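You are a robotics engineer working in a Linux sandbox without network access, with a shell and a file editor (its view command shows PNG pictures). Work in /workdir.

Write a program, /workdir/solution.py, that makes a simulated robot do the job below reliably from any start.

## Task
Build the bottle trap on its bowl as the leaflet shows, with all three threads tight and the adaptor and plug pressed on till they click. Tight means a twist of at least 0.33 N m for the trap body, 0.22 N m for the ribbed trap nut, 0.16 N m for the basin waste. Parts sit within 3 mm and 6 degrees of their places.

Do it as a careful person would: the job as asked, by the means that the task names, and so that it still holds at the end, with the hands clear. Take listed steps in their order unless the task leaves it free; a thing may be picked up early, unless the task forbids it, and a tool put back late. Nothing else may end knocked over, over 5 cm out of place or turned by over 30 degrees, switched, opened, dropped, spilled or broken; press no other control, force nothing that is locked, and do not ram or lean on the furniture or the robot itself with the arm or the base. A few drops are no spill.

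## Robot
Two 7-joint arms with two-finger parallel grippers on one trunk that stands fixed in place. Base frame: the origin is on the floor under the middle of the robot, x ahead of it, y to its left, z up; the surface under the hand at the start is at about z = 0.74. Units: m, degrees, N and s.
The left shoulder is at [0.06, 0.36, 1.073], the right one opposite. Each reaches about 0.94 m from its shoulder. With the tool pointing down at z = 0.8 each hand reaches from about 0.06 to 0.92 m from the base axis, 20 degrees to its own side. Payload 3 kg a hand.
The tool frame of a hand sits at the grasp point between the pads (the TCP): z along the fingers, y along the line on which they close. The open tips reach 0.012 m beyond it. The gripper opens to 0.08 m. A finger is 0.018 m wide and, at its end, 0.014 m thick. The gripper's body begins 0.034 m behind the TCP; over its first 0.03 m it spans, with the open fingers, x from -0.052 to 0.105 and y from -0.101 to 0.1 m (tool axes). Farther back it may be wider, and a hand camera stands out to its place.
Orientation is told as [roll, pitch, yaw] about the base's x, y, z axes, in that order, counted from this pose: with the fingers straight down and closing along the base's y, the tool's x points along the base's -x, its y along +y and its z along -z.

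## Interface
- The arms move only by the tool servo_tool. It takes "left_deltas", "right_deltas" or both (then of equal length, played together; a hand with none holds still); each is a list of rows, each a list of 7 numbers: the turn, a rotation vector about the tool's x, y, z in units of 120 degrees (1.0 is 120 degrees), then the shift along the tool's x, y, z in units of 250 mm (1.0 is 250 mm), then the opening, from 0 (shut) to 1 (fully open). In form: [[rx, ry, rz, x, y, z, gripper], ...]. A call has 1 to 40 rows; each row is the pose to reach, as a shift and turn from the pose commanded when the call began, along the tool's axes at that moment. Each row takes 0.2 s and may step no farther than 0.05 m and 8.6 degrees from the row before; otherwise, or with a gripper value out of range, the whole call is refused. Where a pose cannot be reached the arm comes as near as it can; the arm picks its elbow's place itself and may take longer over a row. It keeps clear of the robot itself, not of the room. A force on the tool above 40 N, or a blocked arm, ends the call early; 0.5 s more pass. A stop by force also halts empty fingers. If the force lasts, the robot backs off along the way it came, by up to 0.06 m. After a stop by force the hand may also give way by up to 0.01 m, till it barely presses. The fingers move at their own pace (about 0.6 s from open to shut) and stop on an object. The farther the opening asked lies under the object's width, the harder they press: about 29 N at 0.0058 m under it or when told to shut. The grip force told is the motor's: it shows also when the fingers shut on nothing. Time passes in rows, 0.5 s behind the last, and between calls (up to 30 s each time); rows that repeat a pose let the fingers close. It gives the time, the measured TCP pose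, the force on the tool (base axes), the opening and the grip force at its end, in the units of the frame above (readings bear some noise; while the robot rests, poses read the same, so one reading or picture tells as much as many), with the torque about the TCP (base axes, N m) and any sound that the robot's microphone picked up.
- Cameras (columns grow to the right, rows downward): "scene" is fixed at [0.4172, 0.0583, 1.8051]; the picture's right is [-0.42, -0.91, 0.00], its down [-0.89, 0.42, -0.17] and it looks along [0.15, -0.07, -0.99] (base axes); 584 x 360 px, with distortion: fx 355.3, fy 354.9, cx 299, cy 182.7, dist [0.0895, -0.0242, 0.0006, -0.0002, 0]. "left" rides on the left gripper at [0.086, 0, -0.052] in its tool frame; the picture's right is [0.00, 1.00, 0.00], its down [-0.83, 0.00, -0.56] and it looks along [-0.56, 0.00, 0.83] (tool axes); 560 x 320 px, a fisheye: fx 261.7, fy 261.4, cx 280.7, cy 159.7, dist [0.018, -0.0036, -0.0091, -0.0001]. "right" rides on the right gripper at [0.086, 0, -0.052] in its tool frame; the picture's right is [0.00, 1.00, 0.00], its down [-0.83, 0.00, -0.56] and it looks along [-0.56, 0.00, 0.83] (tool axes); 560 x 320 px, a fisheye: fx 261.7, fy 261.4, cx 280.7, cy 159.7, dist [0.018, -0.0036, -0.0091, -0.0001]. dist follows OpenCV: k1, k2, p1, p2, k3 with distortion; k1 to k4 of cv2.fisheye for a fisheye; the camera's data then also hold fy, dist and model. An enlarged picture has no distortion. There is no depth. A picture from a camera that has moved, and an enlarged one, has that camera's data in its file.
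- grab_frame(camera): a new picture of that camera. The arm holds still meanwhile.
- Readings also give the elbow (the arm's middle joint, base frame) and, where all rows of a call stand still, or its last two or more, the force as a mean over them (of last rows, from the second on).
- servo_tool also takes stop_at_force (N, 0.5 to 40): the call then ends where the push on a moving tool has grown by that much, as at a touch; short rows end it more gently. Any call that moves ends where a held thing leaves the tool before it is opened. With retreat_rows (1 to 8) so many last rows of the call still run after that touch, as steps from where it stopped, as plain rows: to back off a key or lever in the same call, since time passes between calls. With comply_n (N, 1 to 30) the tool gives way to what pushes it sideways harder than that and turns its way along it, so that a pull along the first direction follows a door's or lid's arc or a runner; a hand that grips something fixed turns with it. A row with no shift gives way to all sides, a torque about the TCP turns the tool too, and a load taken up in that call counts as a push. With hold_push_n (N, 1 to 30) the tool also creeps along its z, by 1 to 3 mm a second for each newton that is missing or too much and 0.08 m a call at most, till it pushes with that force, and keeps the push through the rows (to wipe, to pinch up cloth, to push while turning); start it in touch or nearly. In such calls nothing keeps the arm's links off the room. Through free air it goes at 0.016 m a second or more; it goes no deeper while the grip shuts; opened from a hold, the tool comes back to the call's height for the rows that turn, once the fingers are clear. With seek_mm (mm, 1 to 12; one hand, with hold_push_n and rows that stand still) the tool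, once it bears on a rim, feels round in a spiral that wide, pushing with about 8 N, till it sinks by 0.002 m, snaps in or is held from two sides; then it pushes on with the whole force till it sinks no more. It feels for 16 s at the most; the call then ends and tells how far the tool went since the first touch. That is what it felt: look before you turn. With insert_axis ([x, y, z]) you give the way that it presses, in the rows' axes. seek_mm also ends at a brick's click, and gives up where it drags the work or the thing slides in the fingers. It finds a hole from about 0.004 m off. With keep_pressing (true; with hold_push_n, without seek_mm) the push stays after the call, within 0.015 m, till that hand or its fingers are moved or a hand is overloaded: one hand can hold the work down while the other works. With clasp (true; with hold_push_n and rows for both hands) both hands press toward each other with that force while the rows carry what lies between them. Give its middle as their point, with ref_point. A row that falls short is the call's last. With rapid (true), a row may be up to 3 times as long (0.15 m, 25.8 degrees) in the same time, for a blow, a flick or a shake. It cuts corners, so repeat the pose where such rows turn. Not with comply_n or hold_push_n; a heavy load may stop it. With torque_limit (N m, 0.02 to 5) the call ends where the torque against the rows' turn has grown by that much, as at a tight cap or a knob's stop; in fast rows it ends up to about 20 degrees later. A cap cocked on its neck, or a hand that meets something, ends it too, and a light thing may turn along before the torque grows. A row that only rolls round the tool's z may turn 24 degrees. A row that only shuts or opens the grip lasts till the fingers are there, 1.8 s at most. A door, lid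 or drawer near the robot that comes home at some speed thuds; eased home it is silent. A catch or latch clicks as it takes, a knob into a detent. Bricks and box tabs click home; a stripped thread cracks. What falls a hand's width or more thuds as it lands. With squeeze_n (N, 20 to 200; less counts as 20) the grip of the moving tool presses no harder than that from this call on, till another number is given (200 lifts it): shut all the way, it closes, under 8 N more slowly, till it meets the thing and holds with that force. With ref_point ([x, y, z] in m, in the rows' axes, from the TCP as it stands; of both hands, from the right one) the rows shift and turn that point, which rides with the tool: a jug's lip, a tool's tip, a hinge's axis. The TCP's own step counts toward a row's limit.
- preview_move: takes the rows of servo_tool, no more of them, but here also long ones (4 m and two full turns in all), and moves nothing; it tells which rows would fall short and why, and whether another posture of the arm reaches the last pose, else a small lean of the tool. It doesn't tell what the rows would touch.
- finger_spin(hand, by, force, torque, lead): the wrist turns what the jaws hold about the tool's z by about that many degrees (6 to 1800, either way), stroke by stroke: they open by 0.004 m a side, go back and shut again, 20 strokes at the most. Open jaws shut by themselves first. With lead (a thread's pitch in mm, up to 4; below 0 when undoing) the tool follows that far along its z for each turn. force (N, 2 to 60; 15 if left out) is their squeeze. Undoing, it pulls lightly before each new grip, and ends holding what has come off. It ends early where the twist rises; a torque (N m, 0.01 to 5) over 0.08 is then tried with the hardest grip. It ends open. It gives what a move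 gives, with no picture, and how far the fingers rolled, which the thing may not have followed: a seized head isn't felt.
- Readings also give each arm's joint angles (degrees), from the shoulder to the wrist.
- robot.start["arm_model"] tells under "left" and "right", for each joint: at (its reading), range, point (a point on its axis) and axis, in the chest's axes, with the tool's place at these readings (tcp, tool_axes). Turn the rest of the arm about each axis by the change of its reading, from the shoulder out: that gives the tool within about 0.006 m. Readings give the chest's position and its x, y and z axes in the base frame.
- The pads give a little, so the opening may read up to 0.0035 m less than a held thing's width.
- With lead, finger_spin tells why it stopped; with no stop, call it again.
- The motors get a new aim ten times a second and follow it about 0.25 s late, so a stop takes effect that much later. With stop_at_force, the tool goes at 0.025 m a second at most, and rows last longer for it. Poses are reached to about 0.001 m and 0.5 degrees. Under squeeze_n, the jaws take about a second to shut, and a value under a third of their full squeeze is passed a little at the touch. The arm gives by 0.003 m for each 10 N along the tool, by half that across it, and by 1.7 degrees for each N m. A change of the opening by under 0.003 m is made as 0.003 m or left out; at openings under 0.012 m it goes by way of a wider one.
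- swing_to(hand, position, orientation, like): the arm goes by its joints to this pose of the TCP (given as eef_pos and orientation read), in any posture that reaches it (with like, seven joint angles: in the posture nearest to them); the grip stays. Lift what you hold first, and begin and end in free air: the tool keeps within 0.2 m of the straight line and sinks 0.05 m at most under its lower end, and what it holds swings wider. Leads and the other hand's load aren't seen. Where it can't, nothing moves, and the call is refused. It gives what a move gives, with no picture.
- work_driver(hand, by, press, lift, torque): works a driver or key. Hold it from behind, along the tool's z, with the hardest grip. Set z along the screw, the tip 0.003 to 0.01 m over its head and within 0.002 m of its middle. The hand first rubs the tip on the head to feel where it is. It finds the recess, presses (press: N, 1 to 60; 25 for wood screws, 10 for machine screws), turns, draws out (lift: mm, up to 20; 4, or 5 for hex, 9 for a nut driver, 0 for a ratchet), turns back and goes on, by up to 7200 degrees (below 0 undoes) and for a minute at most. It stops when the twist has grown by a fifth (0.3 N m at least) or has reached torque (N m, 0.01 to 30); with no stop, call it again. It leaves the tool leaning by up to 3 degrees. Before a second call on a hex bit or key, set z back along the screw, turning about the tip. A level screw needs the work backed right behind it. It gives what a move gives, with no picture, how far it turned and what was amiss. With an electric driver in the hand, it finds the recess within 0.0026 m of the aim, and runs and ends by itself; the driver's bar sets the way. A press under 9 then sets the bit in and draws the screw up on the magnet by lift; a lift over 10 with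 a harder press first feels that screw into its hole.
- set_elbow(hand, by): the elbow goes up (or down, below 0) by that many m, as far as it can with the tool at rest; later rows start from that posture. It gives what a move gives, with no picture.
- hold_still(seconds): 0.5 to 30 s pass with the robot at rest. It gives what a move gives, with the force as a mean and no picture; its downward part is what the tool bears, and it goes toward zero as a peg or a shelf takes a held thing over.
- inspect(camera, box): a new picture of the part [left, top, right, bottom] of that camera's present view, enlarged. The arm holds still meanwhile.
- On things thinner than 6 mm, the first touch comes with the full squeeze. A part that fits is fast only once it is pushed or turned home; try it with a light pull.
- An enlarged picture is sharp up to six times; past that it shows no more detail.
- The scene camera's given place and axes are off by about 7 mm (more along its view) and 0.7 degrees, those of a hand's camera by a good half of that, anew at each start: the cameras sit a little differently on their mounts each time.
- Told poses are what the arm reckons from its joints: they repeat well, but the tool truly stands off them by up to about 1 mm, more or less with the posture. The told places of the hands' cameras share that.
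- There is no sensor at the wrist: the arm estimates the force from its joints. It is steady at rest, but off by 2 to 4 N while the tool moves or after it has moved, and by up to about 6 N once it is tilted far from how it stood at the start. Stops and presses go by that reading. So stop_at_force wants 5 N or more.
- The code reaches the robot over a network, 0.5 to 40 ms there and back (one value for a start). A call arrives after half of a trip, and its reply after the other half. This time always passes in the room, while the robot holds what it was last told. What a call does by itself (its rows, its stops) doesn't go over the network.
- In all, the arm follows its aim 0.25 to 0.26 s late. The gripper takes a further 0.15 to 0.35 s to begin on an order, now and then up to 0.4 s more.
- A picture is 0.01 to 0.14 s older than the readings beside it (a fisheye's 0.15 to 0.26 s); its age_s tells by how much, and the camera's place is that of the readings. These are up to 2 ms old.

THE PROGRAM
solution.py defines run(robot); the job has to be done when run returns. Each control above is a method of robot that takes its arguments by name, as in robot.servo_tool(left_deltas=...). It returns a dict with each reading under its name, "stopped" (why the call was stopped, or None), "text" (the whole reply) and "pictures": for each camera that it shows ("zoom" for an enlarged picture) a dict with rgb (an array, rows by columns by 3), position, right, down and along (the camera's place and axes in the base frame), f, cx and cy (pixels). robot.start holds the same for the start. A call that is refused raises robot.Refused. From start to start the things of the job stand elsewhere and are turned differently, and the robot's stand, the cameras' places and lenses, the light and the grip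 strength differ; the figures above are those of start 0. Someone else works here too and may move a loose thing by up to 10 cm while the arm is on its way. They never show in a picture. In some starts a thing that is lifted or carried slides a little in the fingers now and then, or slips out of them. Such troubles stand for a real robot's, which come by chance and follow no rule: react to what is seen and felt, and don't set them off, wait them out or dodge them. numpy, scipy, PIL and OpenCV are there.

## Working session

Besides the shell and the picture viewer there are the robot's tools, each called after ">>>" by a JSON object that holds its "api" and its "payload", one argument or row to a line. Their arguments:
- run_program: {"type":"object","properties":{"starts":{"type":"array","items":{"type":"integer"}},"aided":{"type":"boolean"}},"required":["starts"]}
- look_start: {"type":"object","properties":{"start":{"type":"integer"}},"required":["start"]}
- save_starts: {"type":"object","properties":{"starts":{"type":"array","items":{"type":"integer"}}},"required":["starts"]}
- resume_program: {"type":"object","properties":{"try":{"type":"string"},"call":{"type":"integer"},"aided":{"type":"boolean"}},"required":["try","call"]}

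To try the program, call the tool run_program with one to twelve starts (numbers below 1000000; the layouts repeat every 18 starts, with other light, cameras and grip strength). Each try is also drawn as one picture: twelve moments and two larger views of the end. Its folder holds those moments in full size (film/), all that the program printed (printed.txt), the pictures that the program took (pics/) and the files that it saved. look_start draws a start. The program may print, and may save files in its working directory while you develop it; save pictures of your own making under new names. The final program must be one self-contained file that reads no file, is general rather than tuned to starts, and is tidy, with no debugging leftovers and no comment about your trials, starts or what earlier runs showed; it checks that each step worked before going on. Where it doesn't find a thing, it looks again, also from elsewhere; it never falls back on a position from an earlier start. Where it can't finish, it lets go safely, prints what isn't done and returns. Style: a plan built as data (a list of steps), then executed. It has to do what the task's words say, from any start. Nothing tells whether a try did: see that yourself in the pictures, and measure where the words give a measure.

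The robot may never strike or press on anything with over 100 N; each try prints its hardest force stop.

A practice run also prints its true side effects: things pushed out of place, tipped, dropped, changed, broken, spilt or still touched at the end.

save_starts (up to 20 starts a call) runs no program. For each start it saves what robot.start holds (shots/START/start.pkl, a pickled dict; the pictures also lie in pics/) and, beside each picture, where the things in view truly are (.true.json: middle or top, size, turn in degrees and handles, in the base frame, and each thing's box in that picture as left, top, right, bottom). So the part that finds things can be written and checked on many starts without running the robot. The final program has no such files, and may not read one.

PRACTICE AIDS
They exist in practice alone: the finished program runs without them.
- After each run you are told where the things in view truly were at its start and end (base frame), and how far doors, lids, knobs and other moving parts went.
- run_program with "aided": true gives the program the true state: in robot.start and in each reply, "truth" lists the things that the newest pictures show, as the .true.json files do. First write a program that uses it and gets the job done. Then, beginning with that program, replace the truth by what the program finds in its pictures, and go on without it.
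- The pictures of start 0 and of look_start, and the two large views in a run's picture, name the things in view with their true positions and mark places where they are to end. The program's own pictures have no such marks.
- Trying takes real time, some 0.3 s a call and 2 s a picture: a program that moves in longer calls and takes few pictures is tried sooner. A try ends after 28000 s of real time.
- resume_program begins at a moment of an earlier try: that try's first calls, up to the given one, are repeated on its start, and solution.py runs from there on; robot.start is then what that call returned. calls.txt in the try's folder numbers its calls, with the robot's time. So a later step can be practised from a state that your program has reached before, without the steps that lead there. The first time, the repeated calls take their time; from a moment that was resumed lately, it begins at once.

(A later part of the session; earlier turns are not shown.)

```bash
cd /workdir; sed -n 1,300p src/f_job.py
```

```text
# ---------------------------------------------------------------- getting about and finding things

HOVER = 0.07
SURE = 0.5
ROOMY, TIGHT = 6 * MM, 2 * MM


def headings(step=15):
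    return [turn("z", bearing)[:3, 1] for bearing in range(0, 360, step)]


def all_round(band, lean=0):
    return [Grip(band, across, lean) for across in headings()]


class Scout:
    """Moves the arms over the bench and keeps the bench up to date with what their cameras see."""

    def __init__(self, robot):
        self.arms, self.bench = [Arm(robot, "left"), Arm(robot, "right")], Bench()
        self.chance, self.setbacks = np.random.default_rng(0), 0

    def other(self, arm):
        return self.arms[arm is self.arms[0]]

    def nearest(self, point):
        return min(self.arms, key=lambda arm: length(arm.linkage.points[1] - point) + arm.engaged)

    def cruise(self, arm, goal):
        """Go up, over all that is in the way, and down to the goal, turning as the joints allow."""
        (joints,), (strain,) = arm.linkage.solve([goal])
        if np.isinf(strain):
            raise Mishap(f"the {arm.side} arm can't reach there")
        count = 2 + int(max(apart(arm.aim, goal)[0] / 0.03, np.abs(joints - arm.joints).max() / 0.1))
        poses = arm.linkage.forward(np.linspace(arm.joints, joints, count))[0]
        poses[:, :3, 3] = np.linspace(arm.aim[:3, 3], goal[:3, 3], count)
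        poses[0], poses[-1] = arm.aim, goal
        points, other = [gripper(arm.width)], self.other(arm)
        if arm.load:
            points.append(apply(arm.load.pose, PARTS[arm.load.name].shape.skin))
        relief = self.bench.relief(floor=self.bench.top(self.bench.loose()),
                                   more=[apply(other.pose, gripper(other.width))] * other.engaged)
        lacking = 0.015 - relief.clearance(poses, np.vstack(points), 0.02)
        rows_apart = np.abs(np.arange(count) - np.arange(count)[:, None])
        lifts = np.maximum(lacking - 0.02 * np.maximum(rows_apart - 1, 0), 0).max(1)
        rows = [arm.aim]
        for pose in [*map(raised, poses, lifts), goal]:
            rows += arm.rows_to(pose, 0.04, rows[-1])
        if not arm.glide(rows[1:]):
            arm.glide(arm.rows_to(raised(arm.aim, 0.06), 0.02))
            arm.swing(raised(goal, lifts.max() + 0.06), joints)
            arm.move(goal)

    def park(self, arm):
        if not arm.engaged and not near(arm.pose, arm.home, 0.02, 10):
            self.cruise(arm, arm.home)

    def travel(self, arm, goal):
        self.park(self.other(arm))
        self.cruise(arm, goal)

    def rate(self, arm, poses, opening, meant=(), leeway=0.0, approach=UP * HOVER, margin=ROOMY):
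        """The cost of each pose: infinite where the hand meets something or the arm can't go.

        The hand keeps the margin from all but the parts that are meant, and may sink into things by leeway."""
        poses, points, others = np.array(poses), gripper(opening), self.bench.relief(meant)
        room = np.minimum(self.bench.relief().clearance(poses, points, TIGHT), others.clearance(poses, points, margin))
        free, costs = room + leeway > 1.5 * MM, np.full(len(poses), np.inf)
        if free.any():
            poses = poses[free]
            strains = arm.linkage.solve(np.r_[poses, shift(*approach) @ poses])[1].reshape(2, -1)
            costs[free] = (strains.mean(0) + 2 * (others.clearance(poses, points, 16 * MM) + leeway < 0)
                           + [apart(arm.pose, pose)[1] / 200 for pose in poses]
                           + min(self.setbacks, 3) * self.chance.random(len(poses)))
        return costs

    def face(self, arm, point, distance, yaws=range(-180, 180, 30), leans=(0, 15, 30, 45), slant=34):
        """Bring the arm's camera to that distance from the point; tells whether it could."""
        for lean in leans:
            poses = [arm.viewpoint(point, distance, yaw, lean, slant) for yaw in yaws]
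            costs = self.rate(arm, poses, arm.width, leeway=-0.01, approach=UP * 0.01)
            if np.isfinite(costs.min()):
                self.travel(arm, poses[costs.argmin()])
                return True
        return False

    def covers(self, name, point):
        """All that may hide the named part at this point: other parts, fingers and what they hold."""
        covers = self.bench.covers(name, point)
        for arm in self.arms:
            if length(arm.pose[:3, 3] - point) < 0.2:
                covers.append((fingers(round(arm.width / MM)), arm.pose))
                if arm.load and arm.load.name != name:
                    covers.append((PARTS[arm.load.name].shape, arm.pose @ arm.load.pose))
        return covers

    def recognise(self, name, guesses, picture, offsets, stiffness):
        """The share and pose of a part's best match in a close picture. A ring must be of its colour."""
        part = PARTS[name]
        picture = picture.only(part, self.bench.wood()) if part.wall else picture
        return match(part.shape, guesses, picture, self.covers(name, guesses[0][:3, 3]), offsets, stiffness)

    def spot(self, arm, name, known, reach):
        """Look at a part from close by; gives its pose, or None if it isn't within reach of the known one."""
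        shape = PARTS[name].shape
        picture = arm.look(apply(known, shape.middle), shape.radius + reach + 8 * MM)
        guesses = depths(shape, known, picture, reach)
        if PARTS[name].wall:
            guesses += [about(known[:3, 3], twist([0, 0, 0, *0.2 * axis])) @ known for axis in headings(45)]
        share, pose = self.recognise(name, guesses, picture, level(reach, 1.5 * MM), firmness(4, 6))
        return pose if share > SURE else None

    def look_again(self, arm, name):
        """Bring a loose part's pose up to date; tells whether it is about where it was."""
        bench, known = self.bench, self.bench.poses[name]
        pose = self.spot(arm, name, known, 0.012)
        if pose is None:
            bench.lose(name, known)
            return False
        bench.note(name, pose)
        return near(known, bench.poses[name], 0.012, 12)

    def confirm(self, name):
        middle = self.bench.middle(name)
        if self.face(self.nearest(middle), middle, 0.14 + PARTS[name].shape.radius):
            self.look_again(self.nearest(middle), name)

    def find_bench(self):
        """Find the board and the leaflet from high above."""
        pictures = []
        for ahead, aside in ((0.45, 0.28), (0.55, 0.2), (0.38, 0.36)):
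            for arm in self.arms:
                self.cruise(arm, shift(ahead, aside * arm.sign, 1.15) @ turn("y", 10) @ DOWN)
                pictures.append(arm.look_wide())
            share, board = find_board(pictures)
            if share > 0.35:
                self.bench.board, self.bench.leaflet = board, find_leaflet(pictures, board)[1]
                self.bench.poses["bowl"] = board
                return
        raise Mishap("the board is not in sight")

    def calibrate(self, arm):
        """Find how the arm's camera sits, and the bowl, from views of the bowl from several sides."""
        bench, shape, mark = self.bench, PARTS["bowl"].shape, UP * 0.045
        views = ((0.3, 0, (0, 15, 30), 18), (0.19, -80, (0, 15, 30), 34), (0.19, -40, (30, 45), 34),
                 (0.17, 0, (0, 15, 30), 40), (0.19, 40, (20, 35), 28), (0.19, 80, (0, 15, 30), 34))
        pictures = [arm.look(apply(bench.board, mark), 0.055) for distance, yaw, leans, slant in views
                    if self.face(arm, apply(bench.board, mark), distance, [yaw], leans, slant)]
        for reach in (0.018, 0.006):
            matches = [(picture, *match(shape, depths(shape, bench.board, picture, reach), picture, [],
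                                        level(reach, 1.5 * MM), firmness(5, 1))) for picture in pictures]
            sightings = [(picture, apply(pose, mark)) for picture, share, pose in matches if share > SURE]
            if len(sightings) < 3:
                self.find_bench()
                raise Mishap("the bowl is not in sight")
            point = calibrate(arm.camera, sightings, apply(bench.board, mark)[2])
            bench.board = bench.poses["bowl"] = moved_to(bench.board, [*point[:2], bench.board[2, 3]])

    def scan(self, names, aims, distance, yaws, places):
        """Take pictures of the aims and hunt for these parts in them; gives those that are still missing."""
        bench, pictures = self.bench, []
        for aim in aims:
            arm = self.nearest(aim)
            pictures += [arm.look(aim, 0.48 * distance) for yaw in yaws if self.face(arm, aim, distance, [yaw], slant=26)]
        for upset in (False, True):
            for name in [name for name in names if name not in bench.poses]:
                part = PARTS[name]
                stances = [pose for pose in part.shape.resting([22, 158] * upset)
                           if (upset or (tilt(pose) < 1 if part.shape.round else 80 < tilt(pose) < 100))
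                           and (part.foot or tilt(pose) < 91)]
                for share, pose in hunt(part, stances, pictures, places, bench.wood(), bench.taken)[:2]:
                    if share > 0.3 and name not in bench.poses:
                        bench.note(name, pose, 8)
                        if share < 0.55 or tilt(pose) > 8:
                            self.confirm(name)
        return [name for name in names if name not in bench.poses]

    def scan_bench(self, names, yaw):
        aims = apply(self.bench.board, lattice([-0.05], [0.52, 0.32, 0.11, -0.11, -0.32, -0.52], [0]))
        places = apply(self.bench.board, lattice(span(-0.27, 0.27, 0.09), span(-0.54, 0.54, 0.09), [0]))
        return self.scan(names, aims, 0.45, [yaw], places)

    def search(self, name):
        """Look for a part where it was last known, then everywhere from several sides."""
        hint = self.bench.hints.get(name)
        if hint is not None and not self.scan([name], [hint[:3, 3]], 0.33, [-40, 40],
                                              apply(hint, lattice(*[span(-0.135, 0.135, 0.09)] * 2, [0]))):
            return
        if all(self.scan_bench([name], yaw) for yaw in self.chance.permutation([-45, 0, 45])):
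            raise Mishap(f"the {PARTS[name].title} is not in sight")

    def survey(self):
        self.find_bench()
        for arm in self.arms[::-1]:
            self.calibrate(arm)
        missing = self.scan_bench([name for name in PARTS if name not in self.bench.poses], 0)
        if missing:
            self.scan_bench(missing, 45)


# ---------------------------------------------------------------- handling the parts

class Fitter(Scout):
    """Picks parts up, sets them down and fastens them."""

    def grips(self, name, flipping, step):
        """The ways to take a loose part, the handiest first, each with the pose that it goes by."""
        part, pose = PARTS[name], self.bench.poses[name]
        poses = [pose] if part.foot else [pose, pose @ shift(*2 * part.shape.middle) @ DOWN]
        if part.wall and not (part.top and tilt(pose) < 4):
            kinds = [((0, 5), lean, side * part.wall) for lean in (0, 15, 30) for side in (1, -1)]
        elif flipping:
            kinds = [(part.foot, lean, 0) for lean in range(90, 271, 15) if part.foot]
        else:
            kinds = [(part.top, lean, 0) for lean in ((0, 15, 30) if part.wall else range(-90, 91, 15))]
        ways = [(Grip(band, across, lean, pinch), pose)
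                for pose in poses for across in headings(step) for band, lean, pinch in kinds]
        return sorted([way for way in ways if Grip.suits(*way)], key=lambda way: Grip.awkwardness(*way))

    def keyed(self, name, seat):
        """Whether it matters which way a part points on this seat."""
        return not PARTS[name].shape.round and self.bench.on_trap(seat)

    def placings(self, arm, name, held, seat, opening):
        """The cost and the tool's pose of the best way to set a held part on its seat."""
        pinched = opening < 0.02
        if pinched:
            seat = moved_to(seat, [*seat[:2, 3], self.bench.relief().height(seat[:3, 3], 0.026) - 3 * MM])
        poses = [about(apply(seat, PARTS[name].shape.middle), turn("z", bearing)) @ seat @ inverse(held)
                 for bearing in range(0, 360, 360 if self.keyed(name, seat) else 15)]
        costs = self.rate(arm, poses, opening, self.bench.stack, 0.01 * pinched, UP * 0.09)
        return costs.min(), poses[costs.argmin()]

    def choose(self, name, seat=None, flipping=False, margin=ROOMY):
        """The arm and grip that best take a part, and on to its seat if one is given; None if none do."""
        ways, onward = self.grips(name, flipping, 15 if margin == ROOMY else 5), {}
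        for first in range(0, len(ways), 72):
            batch, choices = ways[first:first + 72], []
            for arm in self.arms:
                costs = self.rate(arm, [grip.on(pose) for grip, pose in batch], batch[0][0].opening, [name],
                                  0.01 * bool(batch[0][0].pinch), margin=margin)
                for cost, (grip, pose) in zip(costs, batch):
                    kind = arm.side, grip.lean, grip.pinch, self.keyed(name, seat) and tuple(grip.across)
                    if np.isfinite(cost) and seat is not None and kind not in onward:
                        onward[kind] = self.placings(arm, name, inverse(grip.on(pose)) @ pose if kind[3] else grip.held(),
                                                     seat, grip.opening)[0]
                    choices.append((cost + onward.get(kind, 0) + grip.awkwardness(pose), arm, grip, pose))
            cost, arm, grip, pose = min(choices, key=lambda choice: choice[0])
            if np.isfinite(cost):
                self.bench.poses[name] = pose
                return arm, grip
        return None

    def lever(self, arm, name, grip):
        """Tip a ring that hugs its peg, so that the wall to be pinched stands clear."""
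        pose, side = self.bench.poses[name], np.sign(grip.pinch)
        radius = PARTS[name].shape.solids[0].section[:, 0].mean()
        self.straddle(arm, name, pose, Grip((25, 5), grip.across))
        arm.set_jaws(2 * radius + MM)
        hinge = moved_to(arm.aim @ DOWN, pose[:3, 3] - side * radius * grip.across)
        tipping = hinge @ turn("x", 6 * side) @ inverse(hinge)
        slip = shift(*-3 * MM * side * grip.across)
        arm.follow([tipping @ arm.aim, slip @ tipping @ arm.aim])
        arm.set_jaws(0.066)
        self.bench.poses[name] = slip @ hinge @ turn("x", 9 * side) @ inverse(hinge) @ pose
        arm.rise(0.025)
        arm.move(raised(grip.on(self.bench.poses[name]), HOVER))

    def straddle(self, arm, name, pose, grip):
        """From above, lower the open fingers round a part at this pose, or till they stand on what it lies on."""
        goal = grip.on(pose)
        arm.set_jaws(grip.opening)
        arm.move(raised(goal, 0.045))
        for _ in range(2):
            reply = arm.feel(goal, 5 if grip.pinch else 7)
            if arm.pose[2, 3] - goal[2, 3] < (9 if PARTS[name].wall else 2.5) * MM:
                if PARTS[name].wall and reply["stopped"]:
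                    arm.follow([raised(arm.aim, -MM)])
                return
        arm.rise(0.05)
        raise Mishap(f"the fingers met something on their way to the {PARTS[name].title}")

    def clasp(self, arm, name, grip):
        """Shut the fingers on a part and check their width."""
        arm.set_jaws(0, 20 if PARTS[name].wall else 200)
        low, high = (1.5, 8) if grip.pinch else (2 * grip.band[0] - 5, 2 * grip.band[0] + 3)
        if not low * MM < arm.width < high * MM:
            arm.set_jaws(grip.opening)
            raise Mishap(f"the fingers missed the {PARTS[name].title}")

    def make_way(self, name):
        """Move the nearest neighbour of a part that no hand can take."""
        bench = self.bench
        gaps = {other: length(bench.middle(other) - bench.middle(name)) for other in bench.loose() if other != name}
        for other in sorted(gaps, key=gaps.get):
            if gaps[other] < 0.14 and self.choose(other):
                return self.put_aside(self.pick(other))
        bench.lose(name, bench.poses[name])
        raise Mishap(f"there is no way to take the {PARTS[name].title}")
```

```bash
cd /workdir; sed -n 300,600p src/f_job.py
```

```text
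    def pick(self, name, seat=None):
        """Take a part: if it can be done, so that it can go straight to its seat. Gives the arm."""
        bench = self.bench
        for _ in range(5):
            if name not in bench.poses:
                self.search(name)
            choice = next(filter(None, (self.choose(name, goal, flipping, margin) for margin in (ROOMY, TIGHT)
                                        for goal, flipping in ((seat, False), (None, False), (None, True)))), None)
            if choice is None:
                self.make_way(name)
                continue
            arm, grip = choice
            self.travel(arm, raised(grip.on(bench.poses[name]), HOVER))
            arm.set_jaws(0.066 if grip.pinch else grip.opening)
            if not self.look_again(arm, name):
                continue
            if name == "seal" and bench.on_peg(name):
                self.lever(arm, name, grip)
                if not self.look_again(arm, name) or bench.on_peg(name):
                    continue
            pose = bench.poses[name]
            try:
                self.straddle(arm, name, pose, grip)
                self.clasp(arm, name, grip)
            finally:
                bench.lose(name, pose)
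            arm.load = Load(name, inverse(arm.pose) @ pose, arm.width, pose)
            arm.rise(0.03)
            return arm
        raise Mishap(f"the {PARTS[name].title} is not where it seemed to be")

    def close_in(self, arm, name, pose, grip):
        """Take hold of a part from the side; gives the part's pose."""
        self.travel(arm, grip.on(pose) @ shift(0, 0, -HOVER))
        arm.set_jaws(grip.opening)
        seen = self.spot(arm, name, pose, 6 * MM)
        pose = pose if seen is None else seen
        arm.engaged = True
        arm.move(grip.on(pose) @ shift(0, 0, -0.045))
        arm.feel(grip.on(pose), 8)
        if not near(arm.pose, grip.on(pose), 4 * MM, 4):
            raise Mishap(f"the {arm.side} hand could not get round the {PARTS[name].title}")
        self.clasp(arm, name, grip)
        return pose

    def back_off(self, arm):
        """Let go and draw back along the fingers."""
        arm.set_jaws(max(arm.opening, arm.width + 0.02))
        arm.move(arm.aim @ shift(0, 0, -HOVER), 0.015)
        arm.engaged = False

    def hand_over(self, giver):
        """Pass a part that is held by its foot to the other hand, which takes it by its top."""
        taker, load, meetings = self.other(giver), giver.load, []
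        for ahead, swivel, roll, side in lattice([0.45, 0.55], [-20, 0, 20], range(0, 360, 45), [1, -1]):
            pose = shift(ahead, 0, 1.06) @ turn("z", swivel - 90 * giver.sign) @ turn("y", 90) @ turn("z", roll)
            offer = pose @ inverse(load.pose)
            meetings.append((pose, offer, Grip(PARTS[load.name].top, side * np.cross(offer[:3, 1], pose[:3, 2]))))
        aside = np.array([0, HOVER * giver.sign, 0])
        costs = (self.rate(giver, [offer for _, offer, _ in meetings], WIDEST, approach=aside)
                 + self.rate(taker, [grip.on(pose) for pose, _, grip in meetings], WIDEST, approach=-aside))
        pose, offer, grip = meetings[costs.argmin()]
        self.travel(giver, offer)
        self.look_in_hand(giver, giver.look(pose[:3, 3], 0.06))
        giver.engaged = True
        try:
            pose = self.close_in(taker, load.name, giver.pose @ load.pose, grip)
        finally:
            giver.engaged = False
        self.back_off(giver)
        taker.load, taker.engaged = replace(load, pose=inverse(taker.pose) @ pose, width=taker.width), False
        return taker

    def can_place(self, arm, seat):
        return np.isfinite(self.placings(arm, arm.load.name, arm.load.pose, seat, arm.load.opening)[0])

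    def fetch(self, name, seat):
        """Get a part into a hand that can bring it to its seat; gives that arm.

        One that is taken by its foot goes from hand to hand. One that can't go there at once is first put aside."""
        for _ in range(3):
            arm = self.pick(name, seat)
            if arm.load.pose[2, 2] > 0.6:
                arm = self.hand_over(arm)
            if self.can_place(arm, seat):
                return arm
            self.put_aside(arm)
        raise Mishap(f"there is no way to bring the {PARTS[name].title} to its place")

    def look_in_hand(self, arm, picture):
        """Find how the part sits in the fingers. It counts as unmoved unless the picture clearly says otherwise,
        which a view along its axis hardly can."""
        load, held, pivot = arm.load, arm.pose @ arm.load.pose, arm.pose @ shift(0, 0, 4 * MM)
        guesses = [pivot @ turn("xy", (roll, pitch)) @ inverse(pivot) @ held for pitch in (0, -8, 8, -16, 16, -28, 28)
                   for roll in ((0, -8, 8, -16, 16, -24, 24) if load.pinched else (0,))]
        slides = lattice(span(-0.01, 0.01, MM), span(-2 * MM, 2 * MM, MM) if load.pinched else [0], span(-0.01, 0.01, MM))
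        matches = [self.recognise(load.name, guesses, picture, slides @ arm.pose[:3, :3].T,
                                  firmness(3, 6) if load.pinched else firmness((3, 0.5, 3), (2, 6, 2), arm.pose))]
        if not load.pinched:
            share, pose = self.recognise(load.name, [held], picture, np.zeros((1, 3)), firmness(0.4, 1))
            matches.append((share + 0.1 + 0.2 * (unit((held - picture.pose)[:3, 3]) @ held[:3, 2]) ** 8, pose))
        share, pose = best_of(matches, 1)[0]
        if share > SURE:
            load.pose = inverse(arm.pose) @ pose

    def take_aim(self, arm, seat, onto):
        """Look at the held part and at the one that it goes onto; gives the seat and whether it was seen.
        The flatter the view, the less it counts along its line of sight."""
        bench, held = self.bench, arm.pose @ arm.load.pose
        top = apply(held, UP * PARTS[arm.load.name].shape.height)
        mouth = apply(bench.poses[onto], UP * PARTS[onto].shape.height) if onto else held[:3, 3]
        picture = arm.look((top + mouth) / 2 - 0.005 * UP, length(top - mouth) / 2 + 0.035)
        self.look_in_hand(arm, picture)
        if not onto or not picture.shows(mouth, 0.018):
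            return seat, not onto
        share, pose = self.recognise(onto, [bench.poses[onto]], picture, level(4 * MM, MM), firmness((3, 3, 0.2), (0.5, 0.5, 2)))
        if share < 0.7 * SURE:
            return seat, False
        change, sight = (apply(pose, UP * PARTS[onto].shape.height) - mouth) * LEVEL, unit(mouth - picture.pose[:3, 3])
        doubt = max(0, 1 - (sight[2] / length(sight * LEVEL)) ** 2)
        bench.poses[onto] = shift(*change - doubt * unit(sight * LEVEL) * (change @ unit(sight * LEVEL))) @ bench.poses[onto]
        return moved_to(seat, [*bench.poses[onto][:2, 3], seat[2, 3]]), True

    def lower(self, arm, goal, enough):
        """Feel the tool down toward the goal till it is low enough. Where the part catches, try a little aside,
        mostly along the line of sight."""
        sight = unit((arm.pose[:3, :3] @ LENS) * LEVEL)
        for along, across in ((0, 0), (0, 0), (2, 0), (-2, 0), (1, 1.7), (-1, 1.7), (-1, -1.7), (1, -1.7), (4, 0), (-4, 0)):
            aside = shift(*(along * sight + across * np.cross(UP, sight)) * MM) @ goal
            if along:
                arm.move(raised(arm.aim, 4 * MM), 4 * MM)
                arm.move(moved_to(aside, [*aside[:2, 3], arm.aim[2, 3]]), 4 * MM)
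            arm.feel(aside, 6)
            if arm.pose[2, 3] < enough:
                return
        arm.rise(0.03)
        raise Mishap(f"the {PARTS[arm.load.name].title} caught on its way down")

    def set_down(self, arm, seat, fall, onto=None):
        """Lower the held part to within fall of its seat, aiming at the part that it goes onto, and let go.
        A ring is let go as soon as the fingers meet something, and slides the rest of the way."""
        bench, load = self.bench, arm.load
        mouth = bench.top(bench.stack) if onto else seat[2, 3]

        def carrying(foot):
            place = moved_to(seat, [*seat[:2, 3], foot])
            return (place if self.keyed(load.name, seat) else aligned(arm.pose @ load.pose, place)) @ inverse(load.pose)

        for _ in range(3):
            cost, planned = self.placings(arm, load.name, load.pose, seat, load.opening)
            if np.isinf(cost):
                raise Mishap(f"the {PARTS[load.name].title} can't be set down as it is held")
            seat = raised(planned @ load.pose, seat[2, 3] - (planned @ load.pose)[2, 3])
            self.travel(arm, raised(seat, mouth + 0.04 - seat[2, 3]) @ inverse(load.pose))
            seat, aimed = self.take_aim(arm, seat, onto)
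            if apart(carrying(mouth), planned)[1] < 8:
                break
        arm.move(carrying(mouth + 0.01), 0.015)
        if not aimed:
            seat, _ = self.take_aim(arm, seat, onto)
            arm.move(carrying(mouth + 0.008))
        if PARTS[load.name].wall:
            arm.feel(carrying(max(seat[2, 3], mouth - 0.012) - MM), 5)
        else:
            self.lower(arm, carrying(seat[2, 3] - 3 * MM), carrying(seat[2, 3] + fall)[2, 3])
        bench.poses[load.name] = aligned(arm.pose @ load.pose, seat)
        arm.set_jaws(load.opening)
        arm.rise(max(0.03, mouth + 0.03 - arm.aim[2, 3]))

    def put_aside(self, arm):
        """Set the held part down on a bare spot: upright if the hand allows, else the way that it lay."""
        spot, shape, taken = self.bench.free_spot(arm.sign), PARTS[arm.load.name].shape, arm.load.taken
        lying = spot @ shift(*-apply(taken, shape.middle)[:2], -apply(taken, shape.skin)[:, 2].min()) @ taken
        self.set_down(arm, spot if self.can_place(arm, spot) else lying, 0.012)

    def examine(self, arm, name, seat):
        """Bring the pose of a part on the trap up to date: it may be on this seat, below it or stuck above it."""
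        bench, shape = self.bench, PARTS[name].shape
        rim = max(bench.top(bench.stack - {name}) - seat[2, 3], 0)
        guesses = [raised(seat, rise) @ turn("z", yaw) for rise in sorted(np.arange(0 if PARTS[name].wall else -0.012, rim + 0.009, 3 * MM), key=abs)
                   for yaw in range(0, 360, 360 if shape.round else 10)]
        guesses += [raised(seat, rim - 0.3 * MM * slant) @ turn("z", yaw) @ turn("y", slant)
                    for yaw in range(0, 360, 30) for slant in (8, 16, 26) if shape.round]
        point = apply(seat, UP * max(shape.height - 0.02, rim / 2))
        for yaws in (range(-180, 180, 30), (50, 80), (-50, -80)):
            if self.face(arm, point, 0.17, yaws):
                share, pose = self.recognise(name, guesses, arm.look(point, 0.04 + shape.radius / 2),
                                             level(4.5 * MM, 1.5 * MM), firmness(4, 6))
                if share > SURE:
                    bench.poses[name] = upright(pose, shape.middle) if name in bench.stack else pose
                    return
        if name in bench.poses:
            bench.lose(name, seat)
        raise Mishap(f"the {PARTS[name].title} is not on the trap")

    def stand_over(self, name, pose, arms, grips, motion=np.eye(4)):
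        """Bring the handiest arm over a part on the trap that is to make this motion; gives the arm and its grip."""
        costs = np.array([sum(self.rate(arm, [move @ grip.on(pose) for grip in grips], grips[0].opening, self.bench.stack | {name})
                              for move in (np.eye(4), motion)) / 2
                          + [grip.awkwardness(pose) + 10 * abs(grip.across @ pose[:3, 2]) for grip in grips] for arm in arms])
        if np.isinf(costs.min()):
            raise Mishap(f"no hand can get over the {PARTS[name].title}")
        which, how = np.unravel_index(costs.argmin(), costs.shape)
        self.travel(arms[which], raised(grips[how].on(pose), HOVER))
        return arms[which], grips[how]

    def push(self, arm, name, axis, grip, opening, depth, force):
        """Set the fingertips on a part's top, that far apart about an upright axis, and press them down
        by depth or to that force; gives the reply."""
        touch = replace(grip, band=(0, 8)).on(moved_to(axis, [*axis[:2, 3], self.bench.top([name])]))
        arm.move(raised(touch, 0.02), 0.015)
        arm.set_jaws(opening)
        arm.move(raised(touch, 0.004))
        reply = arm.feel(raised(touch, -depth), force, 1.2 * MM)
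        arm.move(raised(touch, 0.05), 0.015)
        return reply

    def settle(self, name, seat):
        """Take a ring that hangs askew on the trap, level it about its low side and ease it down; gives the arm."""
        bench, pose, part = self.bench, self.bench.poses[name], PARTS[name]
        radii, mouth = part.shape.solids[0].section[:, 0], bench.top(bench.stack)
        righted = upright(pose, -radii.min() * unit(pose[2, :3] * LEVEL))
        righted[2, 3] = min(mouth + MM, bench.top([name]) - part.shape.height)
        righting = righted @ inverse(pose)
        grips = [grip for lean in (0, 15, -15, 30, -30) for grip in all_round((radii.max() / MM, 3.5), lean)]
        arm, grip = self.stand_over(name, pose, self.arms, grips, righting)
        try:
            self.straddle(arm, name, pose, grip)
        finally:
            bench.lose(name, pose)
        arm.set_jaws(2 * radii.mean() + MM)
        arm.follow(arm.rows_to(righting @ arm.aim, 2.5 * MM))
        arm.feel(raised(arm.aim, max(seat[2, 3] - righted[2, 3], -0.012)), 5)
        arm.set_jaws(grip.opening)
        arm.rise(0.05)
        return arm

    def steady(self, name, band):
        """Hold a mounted part from the side, camera down, with the arm that the work from above needs less."""
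        pose = self.bench.poses[name]
        grips, above = all_round(band, -95), [raised(grip.on(pose), 0.07) for grip in all_round(band)]
        costs = np.array([self.rate(arm, [grip.on(pose) for grip in grips], WIDEST, self.bench.stack, approach=0 * UP)
                          + self.rate(arm, [grip.on(pose) @ shift(0, 0, -HOVER) for grip in grips], WIDEST)
                          + [4 * (1 + arm.sign * grip.on(pose)[1, 2]) for grip in grips]
                          + self.rate(self.other(arm), above, WIDEST).min() for arm in self.arms])
        if np.isinf(costs.min()):
            raise Mishap(f"no hand can hold the {PARTS[name].title}")
        which, how = np.unravel_index(costs.argmin(), costs.shape)
        self.close_in(self.arms[which], name, pose, grips[how])

    def tighten(self, arm, torque):
        """With the fingers round a thread, turn it on by small steps; tells whether it came to bear that torque."""
        slack = arm.mean_twist()
        for _ in range(20):
            arm.follow([arm.aim @ turn("z", 1.2)] * 2)
            if slack - arm.twist > torque and slack - arm.mean_twist() > torque:
                return True
        return False

    def free_hands(self):
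        """Let go of the trap and put down whatever is still held."""
        for arm in self.arms:
            if arm.engaged:
                self.back_off(arm)
        for arm in self.arms:
            if arm.load:
                self.put_aside(arm)

    def finish(self):
        with suppress(Mishap):
            self.free_hands()
        for arm in self.arms:
            with suppress(Mishap):
                self.park(arm)
```

```bash
cd /workdir; cat src/g_plan.py; cat dev/tail.py; cat dev/r12.py dev/st.py dev/lg.sh dev/lm.sh
```

```text
# ---------------------------------------------------------------- the plan (heights in mm above the bowl's foot)

@dataclass(frozen=True)
class Survey:
    name = None

    def __str__(self):
        return "find the board and the parts"

    def do(self, fitter):
        fitter.survey()


@dataclass(frozen=True)
class Clear:
    """Move the parts that the growing trap would wall in, and those that its outlet would sweep away:
    it passes within radius of the bowl's axis, above height."""
    radius: float
    height: float
    name = None

    def __str__(self):
        return "make room round the bowl"

    def in_the_way(self, fitter):
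        foresight = copy(fitter)
        bench = foresight.bench = deepcopy(fitter.bench)
        for step in [step for step in PLAN if isinstance(step, Put)]:
            points = apply(inverse(bench.board), bench.skin(step.name)) / MM
            swept = np.any((length(points[:, :2]) < self.radius) & (points[:, 2] > self.height))
            if swept or not (foresight.choose(step.name) or foresight.choose(step.name, flipping=True)):
                yield step.name
            bench.poses[step.name] = bench.seat("bowl", step.height) @ turn("z", -90)

    def do(self, fitter):
        for name in PARTS:
            if name not in fitter.bench.poses:
                fitter.search(name)
        for name in list(self.in_the_way(fitter)):
            fitter.put_aside(fitter.pick(name))


@dataclass(frozen=True)
class Put:
    """Set a part onto another, with its foot at height; it may slide the last mm of fall by itself.
    A part that isn't round points bearing degrees left of ahead."""
    name: str
    onto: str
    height: float
    fall: float = 3.5
    bearing: float = 0

    def __str__(self):
        return f"put the {PARTS[self.name].title} onto the {PARTS[self.onto].title}"

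    def seat(self, bench):
        return bench.seat(self.onto, self.height) @ turn("z", self.bearing)

    def sits(self, bench):
        pose, seat, above = bench.poses[self.name], self.seat(bench), bench.height(self.name) - self.height
        pointing = PARTS[self.name].shape.round or above < -3 or apart(aligned(pose, seat), seat)[1] < 3
        return above < 3.5 and tilt(pose) < 7 and length((pose - seat)[:2, 3]) < 3.5 * MM and pointing

    def do(self, fitter):
        bench, name, ring = fitter.bench, self.name, PARTS[self.name].wall
        if bench.on_trap(bench.poses.get(name, bench.hints.get(name)), 0.02 if name in bench.poses else 0.06):
            with suppress(Mishap):
                fitter.examine(fitter.nearest(bench.board[:3, 3]), name, self.seat(bench))
        if not (bench.on_trap(bench.poses.get(name)) and (ring or self.sits(bench))):
            arm = fitter.fetch(name, self.seat(bench))
            fitter.set_down(arm, self.seat(bench), self.fall * MM, self.onto)
            fitter.examine(arm, name, self.seat(bench))
        if ring and not self.sits(bench):
            fitter.examine(fitter.settle(name, self.seat(bench)), name, self.seat(bench))
        if not self.sits(bench):
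            raise Mishap(f"the {PARTS[name].title} does not sit right")
        bench.mount(name, self.height)


@dataclass(frozen=True)
class Screw:
    """Turn a part down to height, then take it at band and tighten it to torque (N m) and a margin for the reading.
    The other hand holds the part that is named in against."""
    name: str
    height: float
    torque: float
    band: tuple
    against: str = None

    def __str__(self):
        return f"screw the {PARTS[self.name].title} tight"

    def do(self, fitter):
        bench, name, part = fitter.bench, self.name, PARTS[self.name]
        if self.against:
            fitter.steady(self.against, (21, 9))
        for margin in (0.15, 0.15, 0.13, 0.11, 0.09):
            arm, grip = fitter.stand_over(name, bench.poses[name], [arm for arm in fitter.arms if not arm.engaged], all_round(part.top))
            fitter.examine(arm, name, bench.poses[name])
            fitter.straddle(arm, name, bench.poses[name], grip)
            snug = "twist" in arm.spin(by=1500, force=15, torque=1.25 * self.torque + 0.02, lead=2.5)["text"]
            arm.rise(0.05)
            fitter.examine(arm, name, bench.poses[name])
            if not snug or bench.height(name) > self.height + 2.5:
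                continue
            pose = bench.poses[name]
            grips = all_round(self.band) if part.shape.round else [Grip(self.band, side * pose[:3, 1]) for side in (1, -1)]
            arm, grip = fitter.stand_over(name, pose, [arm], grips)
            fitter.straddle(arm, name, pose, grip)
            fitter.clasp(arm, name, grip)
            tight = fitter.tighten(arm, self.torque + margin)
            arm.set_jaws(grip.opening)
            arm.rise(HOVER)
            if tight:
                bench.mount(name, self.height)
                if self.against:
                    fitter.park(arm)
                    fitter.back_off(fitter.other(arm))
                return
        raise Mishap(f"the {part.title} does not get tight")


@dataclass(frozen=True)
class Press:
    """Push a part down to height till it clicks, with the fingertips that many mm apart."""
    name: str
    height: float
    opening: float

    def __str__(self):
        return f"press the {PARTS[self.name].title} on till it clicks"

    def do(self, fitter):
        bench, name = fitter.bench, self.name
        arm, grip = fitter.stand_over(name, bench.poses[name], fitter.arms, all_round(PARTS[name].top))
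        fitter.examine(arm, name, bench.poses[name])
        depth = (bench.height(name) - self.height + 22) * MM
        if "snap" in fitter.push(arm, name, bench.poses[name], grip, self.opening * MM, depth, 33)["text"]:
            bench.clicked.add(name)
        fitter.examine(arm, name, bench.poses[name])
        if name not in bench.clicked or bench.height(name) > self.height + 2.5:
            raise Mishap(f"the {PARTS[name].title} did not click home")
        bench.mount(name, self.height)


PLAN = [
    Survey(),
    Clear(radius=80, height=53),
    Put("seal", onto="bowl", height=40),
    Put("dip", onto="bowl", height=20),
    Put("body", onto="dip", height=50, bearing=102),
    Screw("body", height=44, torque=0.33, band=(27.6, 48)),
    Put("pipe", onto="body", height=68, fall=12),
    Put("cone", onto="pipe", height=120),
    Put("slip", onto="pipe", height=125),
    Put("nut", onto="pipe", height=117, fall=15),
    Screw("nut", height=111, torque=0.22, band=(24.4, 13)),
    Put("adaptor", onto="pipe", height=149),
    Press("adaptor", height=138, opening=36),
    Put("waste", onto="adaptor", height=167),
    Screw("waste", height=160, torque=0.16, band=(29.1, 45), against="adaptor"),
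    Put("plug", onto="waste", height=185),
    Press("plug", height=184, opening=0),
]
ATTEMPTS = 8


def run(robot):
    fitter, done, failures = Fitter(robot), [], Counter()
    while len(done) < len(PLAN):
        step = PLAN[len(done)]
        fitter.setbacks = failures[step]
        if failures[step] == ATTEMPTS:
            break
        try:
            fitter.free_hands()
            step.do(fitter)
            done.append(step)
        except Mishap as mishap:
            print(f"While trying to {step}: {mishap}.")
            failures[step] += 1
            if isinstance(mishap, Drop):
                fitter.bench.lose(mishap.name, mishap.pose)
            while done and done[-1].name and done[-1].name not in fitter.bench.stack:
                done.pop()
    fitter.finish()
    for step in PLAN[len(done):]:
        print(f"Not done: {step}.")
    if len(done) == len(PLAN):
        print("The bottle trap is built.")
# ---------------------------------------------------------------- development only
import json, pickle, time, traceback
np.set_printoptions(suppress=True, linewidth=200, precision=1)
CFG = json.load(open('/workdir/dev/cfg.json'))
TRUE = dict(bowl='trap bowl', seal='bowl seal', dip='dip tube', body='trap body', pipe='inlet pipe', cone='cone seal', slip='slip ring', nut='ribbed trap nut', adaptor='waste adaptor', waste='basin waste', plug='click plug')
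DEV = dict(calls=0, truth={}, clock=0, t0=time.time(), pics=0, shots=[])
LOG = None
def log(*a):
    global LOG
    LOG = LOG or open('log.txt', 'w'); print(f"[{DEV['calls']} {DEV['clock']:.0f}s]", *a, file=LOG, flush=True)
def versus(name, pose):
    t = DEV['truth'].get(TRUE[name])
    if t is None: return f"at {apply(pose, PARTS[name].shape.middle) * 1e3} tilt {tilt(pose):.0f}"
    mid = apply(pose, PARTS[name].shape.middle + [0.014 * (name == 'body'), 0, 0])
    return f"err {(mid - t['centre']) * 1e3} tilt {tilt(pose):.0f}/{t['tilt']} true {np.array(t['centre']) * 1e3} yaw {t['yaw']} ft {t['foot_top_z']}"
_call = Arm.call
def call(self, control, **k):
    DEV['calls'] += 1
    try: r = _call(self, control, **k)
    except Mishap as m:
        DEV['calls'] -= 1; log('REFUSED', m); raise
    DEV['clock'] = r.get('clock', DEV['clock'])
    for t in r.get('truth', []): DEV['truth'][t['name']] = t
    x = ' | '.join(l for l in r['text'].split('\n') if not l.startswith(('left_', 'right_', 'clock', 'chest', 'left joints', 'right joints')))
    x = x.replace("the force on the tool changed by as much as was asked; the commanded pose now lies on the row's line, as far along as the tool got", 'TOUCH')
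    s = self.side
    if control not in ('inspect', 'grab_frame'):
        log(f"  . {s[0]} {control[:5]}{len(k.get(s + '_deltas', []))} {self.pose[:3, 3] * 1e3} {np.array(r[s + '_orientation'])} w{self.width * 1e3:.1f} g{r[s + '_gripper_force']:.0f} F{np.array(r[s + '_contact_force'])} Tz{self.twist:.2f} q7 {np.degrees(self.joints[6]):.0f} {x[:260]}")
    if control in ('inspect', 'grab_frame') and CFG.get('keep'):
        d = dict(list(r['pictures'].values())[0]); d['rgb'] = cv2.imencode('.png', d['rgb'])[1]
        DEV['shots'].append((DEV['calls'], s, d, self.camera.error.copy(), r.get('truth')))
    return r
Arm.call = call
_match = match
def match(shape, guesses, picture, covers, reach, doubt):
    share, pose = _match(shape, guesses, picture, covers, reach, doubt)
    name = next(n for n, p in PARTS.items() if p.shape is shape)
    DEV['pics'] += 1; tag = f"ov{DEV['pics']:03d}_{name}"
    log(f"{tag} share {share:.2f} moved {(pose - guesses[0])[:3, 3] * 1e3} {versus(name, pose)}")
    im = np.ascontiguousarray(picture.rgb[..., ::-1]); pts, _, _, hit = picture.pairs(shape, pose, covers, 0.5 * MM)
    for u, h in zip(picture.pixels(pts), hit): cv2.circle(im, tuple(np.round(u * 8).astype(int).tolist()), 9, (0, 255, 0) if h else (255, 0, 255), -1, cv2.LINE_AA, 3)
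    cv2.putText(im, f"{tag} {share:.2f}", (5, 22), 0, 0.7, (0, 255, 255), 2); cv2.imwrite(tag + '.jpg', im)
    if CFG.get('keep'):
        names = {id(p.shape): n for n, p in PARTS.items()}
        DEV['shots'].append((DEV['calls'], 'match', tag, picture.told, picture.camera.error.copy(), guesses[:1], [(names.get(id(c)) or round(c.solids[0].low[1] * 2e3), p) for c, p in covers], len(guesses), len(reach), share, pose, DEV['truth'].get(TRUE[name])))
    return share, pose
_hunt = hunt
def hunt(part, stances, *a):
    t = time.process_time(); found = _hunt(part, stances, *a); share, pose = (found + [(0, None)])[0]; name = next(n for n, p in PARTS.items() if p is part)
    log(f"hunt {name} x{len(stances)} {share:.2f} {time.process_time() - t:.0f}s", '' if pose is None else versus(name, pose), [round(f[0], 2) for f in found[1:3]])
    return found
_cal = Scout.calibrate
def cal(self, arm):
    _cal(self, arm); log('calibrated', arm.side, arm.camera.error * [1e3, 1e3, 1e3, 57.3, 57.3, 57.3], versus('bowl', self.bench.board), 'leaflet', self.bench.leaflet[:3, 3] * 1e3, (DEV['truth'].get('bottle trap leaflet') or {}).get('centre'))
Scout.calibrate = cal
_choose = Fitter.choose
def choose(self, name, seat=None, flipping=False, margin=ROOMY):
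    c = _choose(self, name, seat, flipping, margin); log('choose', name, 'seat' * (seat is not None), 'flip' * flipping, 'tight' * (margin < ROOMY), c and (c[0].side, c[1].lean, c[1].pinch, c[1].across.round(2).tolist())); return c
Fitter.choose = choose
class Stop(Exception): pass
def wrap(cls):
    do = cls.do
    def run_step(self, fitter):
        k = PLAN.index(self)
        if DEV.pop('restore', None):
            fitter.bench.__dict__.update(STATE['bench'])
            for arm, (error, aim, opening) in zip(fitter.arms, STATE['arms']): arm.camera.error = error
            exec(CFG.get('patch', ''), globals(), dict(fitter=fitter, bench=fitter.bench, step=self))
        if str(self) == CFG.get('stop'): raise Stop
        number = k + DEV.get('first', 0)
        log(f"=== {number} {self} (try {fitter.setbacks}) real {time.time() - DEV['t0']:.0f}s cpu {time.process_time():.0f}s")
        if not fitter.setbacks:
            start = fitter.arms[0].robot.start
            pickle.dump(dict(step=number, calls=DEV['calls'], truth=DEV['truth'], bench=fitter.bench.__dict__, arms=[(a.camera.error, a.aim, a.opening) for a in fitter.arms],
                             start=dict(arm_model=start['arm_model'], pictures={s: {**start['pictures'][s], 'rgb': np.broadcast_to(np.uint8(0), (320, 560, 1))} for s in ('left', 'right')})), open(f'state{number}.pkl', 'wb'))
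        try: do(self, fitter)
        except Mishap as m:
            log('MISHAP', m); DEV['mishaps'] = DEV.get('mishaps', 0) + 1
            if DEV['mishaps'] >= CFG.get('mishaps', 99): print('MISHAP', self, m); raise Stop
            raise
        if self.name: log('done:', versus(self.name, fitter.bench.poses[self.name]))
    cls.do = run_step
for cls in (Survey, Clear, Put, Screw, Press): wrap(cls)
_run = run
def run(robot):
    global STATE
    if robot.start['clock'] > 5:
        CFG.update(CFG['resume'][min(CFG['resume'], key=lambda k: abs(float(k) - robot.start['clock']))])
        STATE = pickle.load(open('/workdir/runs/' + CFG['state'], 'rb')); del PLAN[:STATE['step']]
        robot.start.update(STATE['start']); DEV.update(restore=True, first=STATE['step'], calls=STATE['calls'], truth=STATE['truth'])
    for t in robot.start.get('truth', []): DEV['truth'][t['name']] = t
    try: _run(robot)
    except Stop: print('stopped early')
    except Exception: log(traceback.format_exc()); print(traceback.format_exc()[-900:])
    log(f"END real {time.time() - DEV['t0']:.0f}s cpu {time.process_time():.0f}s")
    if CFG.get('keep'): pickle.dump(DEV['shots'], open('shots.pkl', 'wb'))
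exec(open('/workdir/dev/st.py').read())
def dry(F,step,log=print):
    B=F.bench; name=step.name; seat=step.seat(B); out=[]
    for _ in range(3):
        for k,(margin,goal,flip) in enumerate((m,g,f) for m in (ROOMY,TIGHT) for g,f in ((seat,False),(None,False),(None,True))):
            c=F.choose(name,goal,flip,margin)
            if c: break
        if not c: return out+['NOWAY']
        arm,grip=c; pose=B.poses.pop(name); arm.load=Load(name,inverse(grip.on(pose))@pose,grip.opening-.016 if not grip.pinch else .004,pose); out.append(f'{k}{arm.side[0]}{grip.lean}')
        if arm.load.pose[2,2]>.5: arm.load=None; return out+['flip']
        if F.can_place(arm,seat): arm.load=None; return out
        def sd(arm,seat,fall):
            cost,planned=F.placings(arm,name,arm.load.pose,seat,arm.load.opening); out.append(f'aside{cost:.1f}/{tilt(seat):.0f}'); B.poses[name]=planned@arm.load.pose; arm.load=None
        F.set_down=sd; F.put_aside(arm)
    return out+['LOOP']
if __name__=='__main__':
    F,S=load('035_start201',4); print(dry(F,PLAN[4]))
    for r in ('202','203'): F,S=load('035_start'+r,9); print(dry(F,PLAN[9]))
    rng=np.random.default_rng(int(sys.argv[1]))
    for r in ('201','207','211','203'):
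        for k in range(8):
            F,S=load('035_start'+r,4); B=F.bench; del B.poses['body']; R=B.relief(); st=[p for p in PARTS['body'].shape.resting([]) if 80<tilt(p)<100]
            while True:
                p=apply(B.board,np.array([rng.uniform(-.17,.1),rng.uniform(-.38,.38),0]))
                if R.height(p,.05)<.755: break
            B.poses['body']=shift(*p)@st[rng.integers(len(st))]; print(r,(p*1e3)[:2].round(),dry(F,PLAN[4]),flush=True)
exec(open('/workdir/dev/replay.py').read())
class Fake:
    def __init__(s, start): s.start = start
def load(run, k):
    S=pickle.load(open(f'/workdir/runs/{run}/state{k}.pkl','rb')); n=int(run.split('start')[1])
    start=pickle.load(open(f'/workdir/shots/{n%18}/start.pkl','rb')); start['arm_model']=S['start']['arm_model']
    F=Fitter(Fake(start)); F.bench.__dict__.update(S['bench']); return F, S
def plot(B, out, extra=()):
    R=B.relief().heights; im=cv2.applyColorMap(np.uint8(np.clip((R-.73)/.2,0,1)*255),cv2.COLORMAP_TURBO)
    for pts in extra:
        i,j=B.relief().cells(pts); im[i,j]=255
    im=cv2.resize(im[50:450,150:750][::-1,::-1],None,fx=2,fy=2,interpolation=cv2.INTER_NEAREST)
    for n in B.poses:
        x,y,_=B.middle(n); cv2.putText(im,n,(int((0.6-y)*1000),int((1.0-x)*1000)),0,.5,(255,255,255),1)
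    cv2.imwrite(out,im)
#!/bin/bash
# lg.sh run [from-step] [width]: log without moves
awk -v s="${2:-0}" '/=== /{on=($4>=s)} on' /workdir/runs/$1/log.txt | grep -v '  \. ' | grep -v '_bowl share.*XX' | sed 's/ true \[.*//' | cut -c1-${3:-170}
#!/bin/bash
# lm.sh run from-call to-call [width]: log with moves
awk -v a=$2 -v b=$3 '{n=substr($1,2)+0} n>=a && n<=b' /workdir/runs/$1/log.txt | sed 's/ true \[.*ft/ ft/; s/stopped in row//; s/ Tz[-0-9.]* q7 [-0-9]*//; s/([a-z]* hand)://; s/  */ /g; s/servo/s/' | cut -c1-${4:-140}
```

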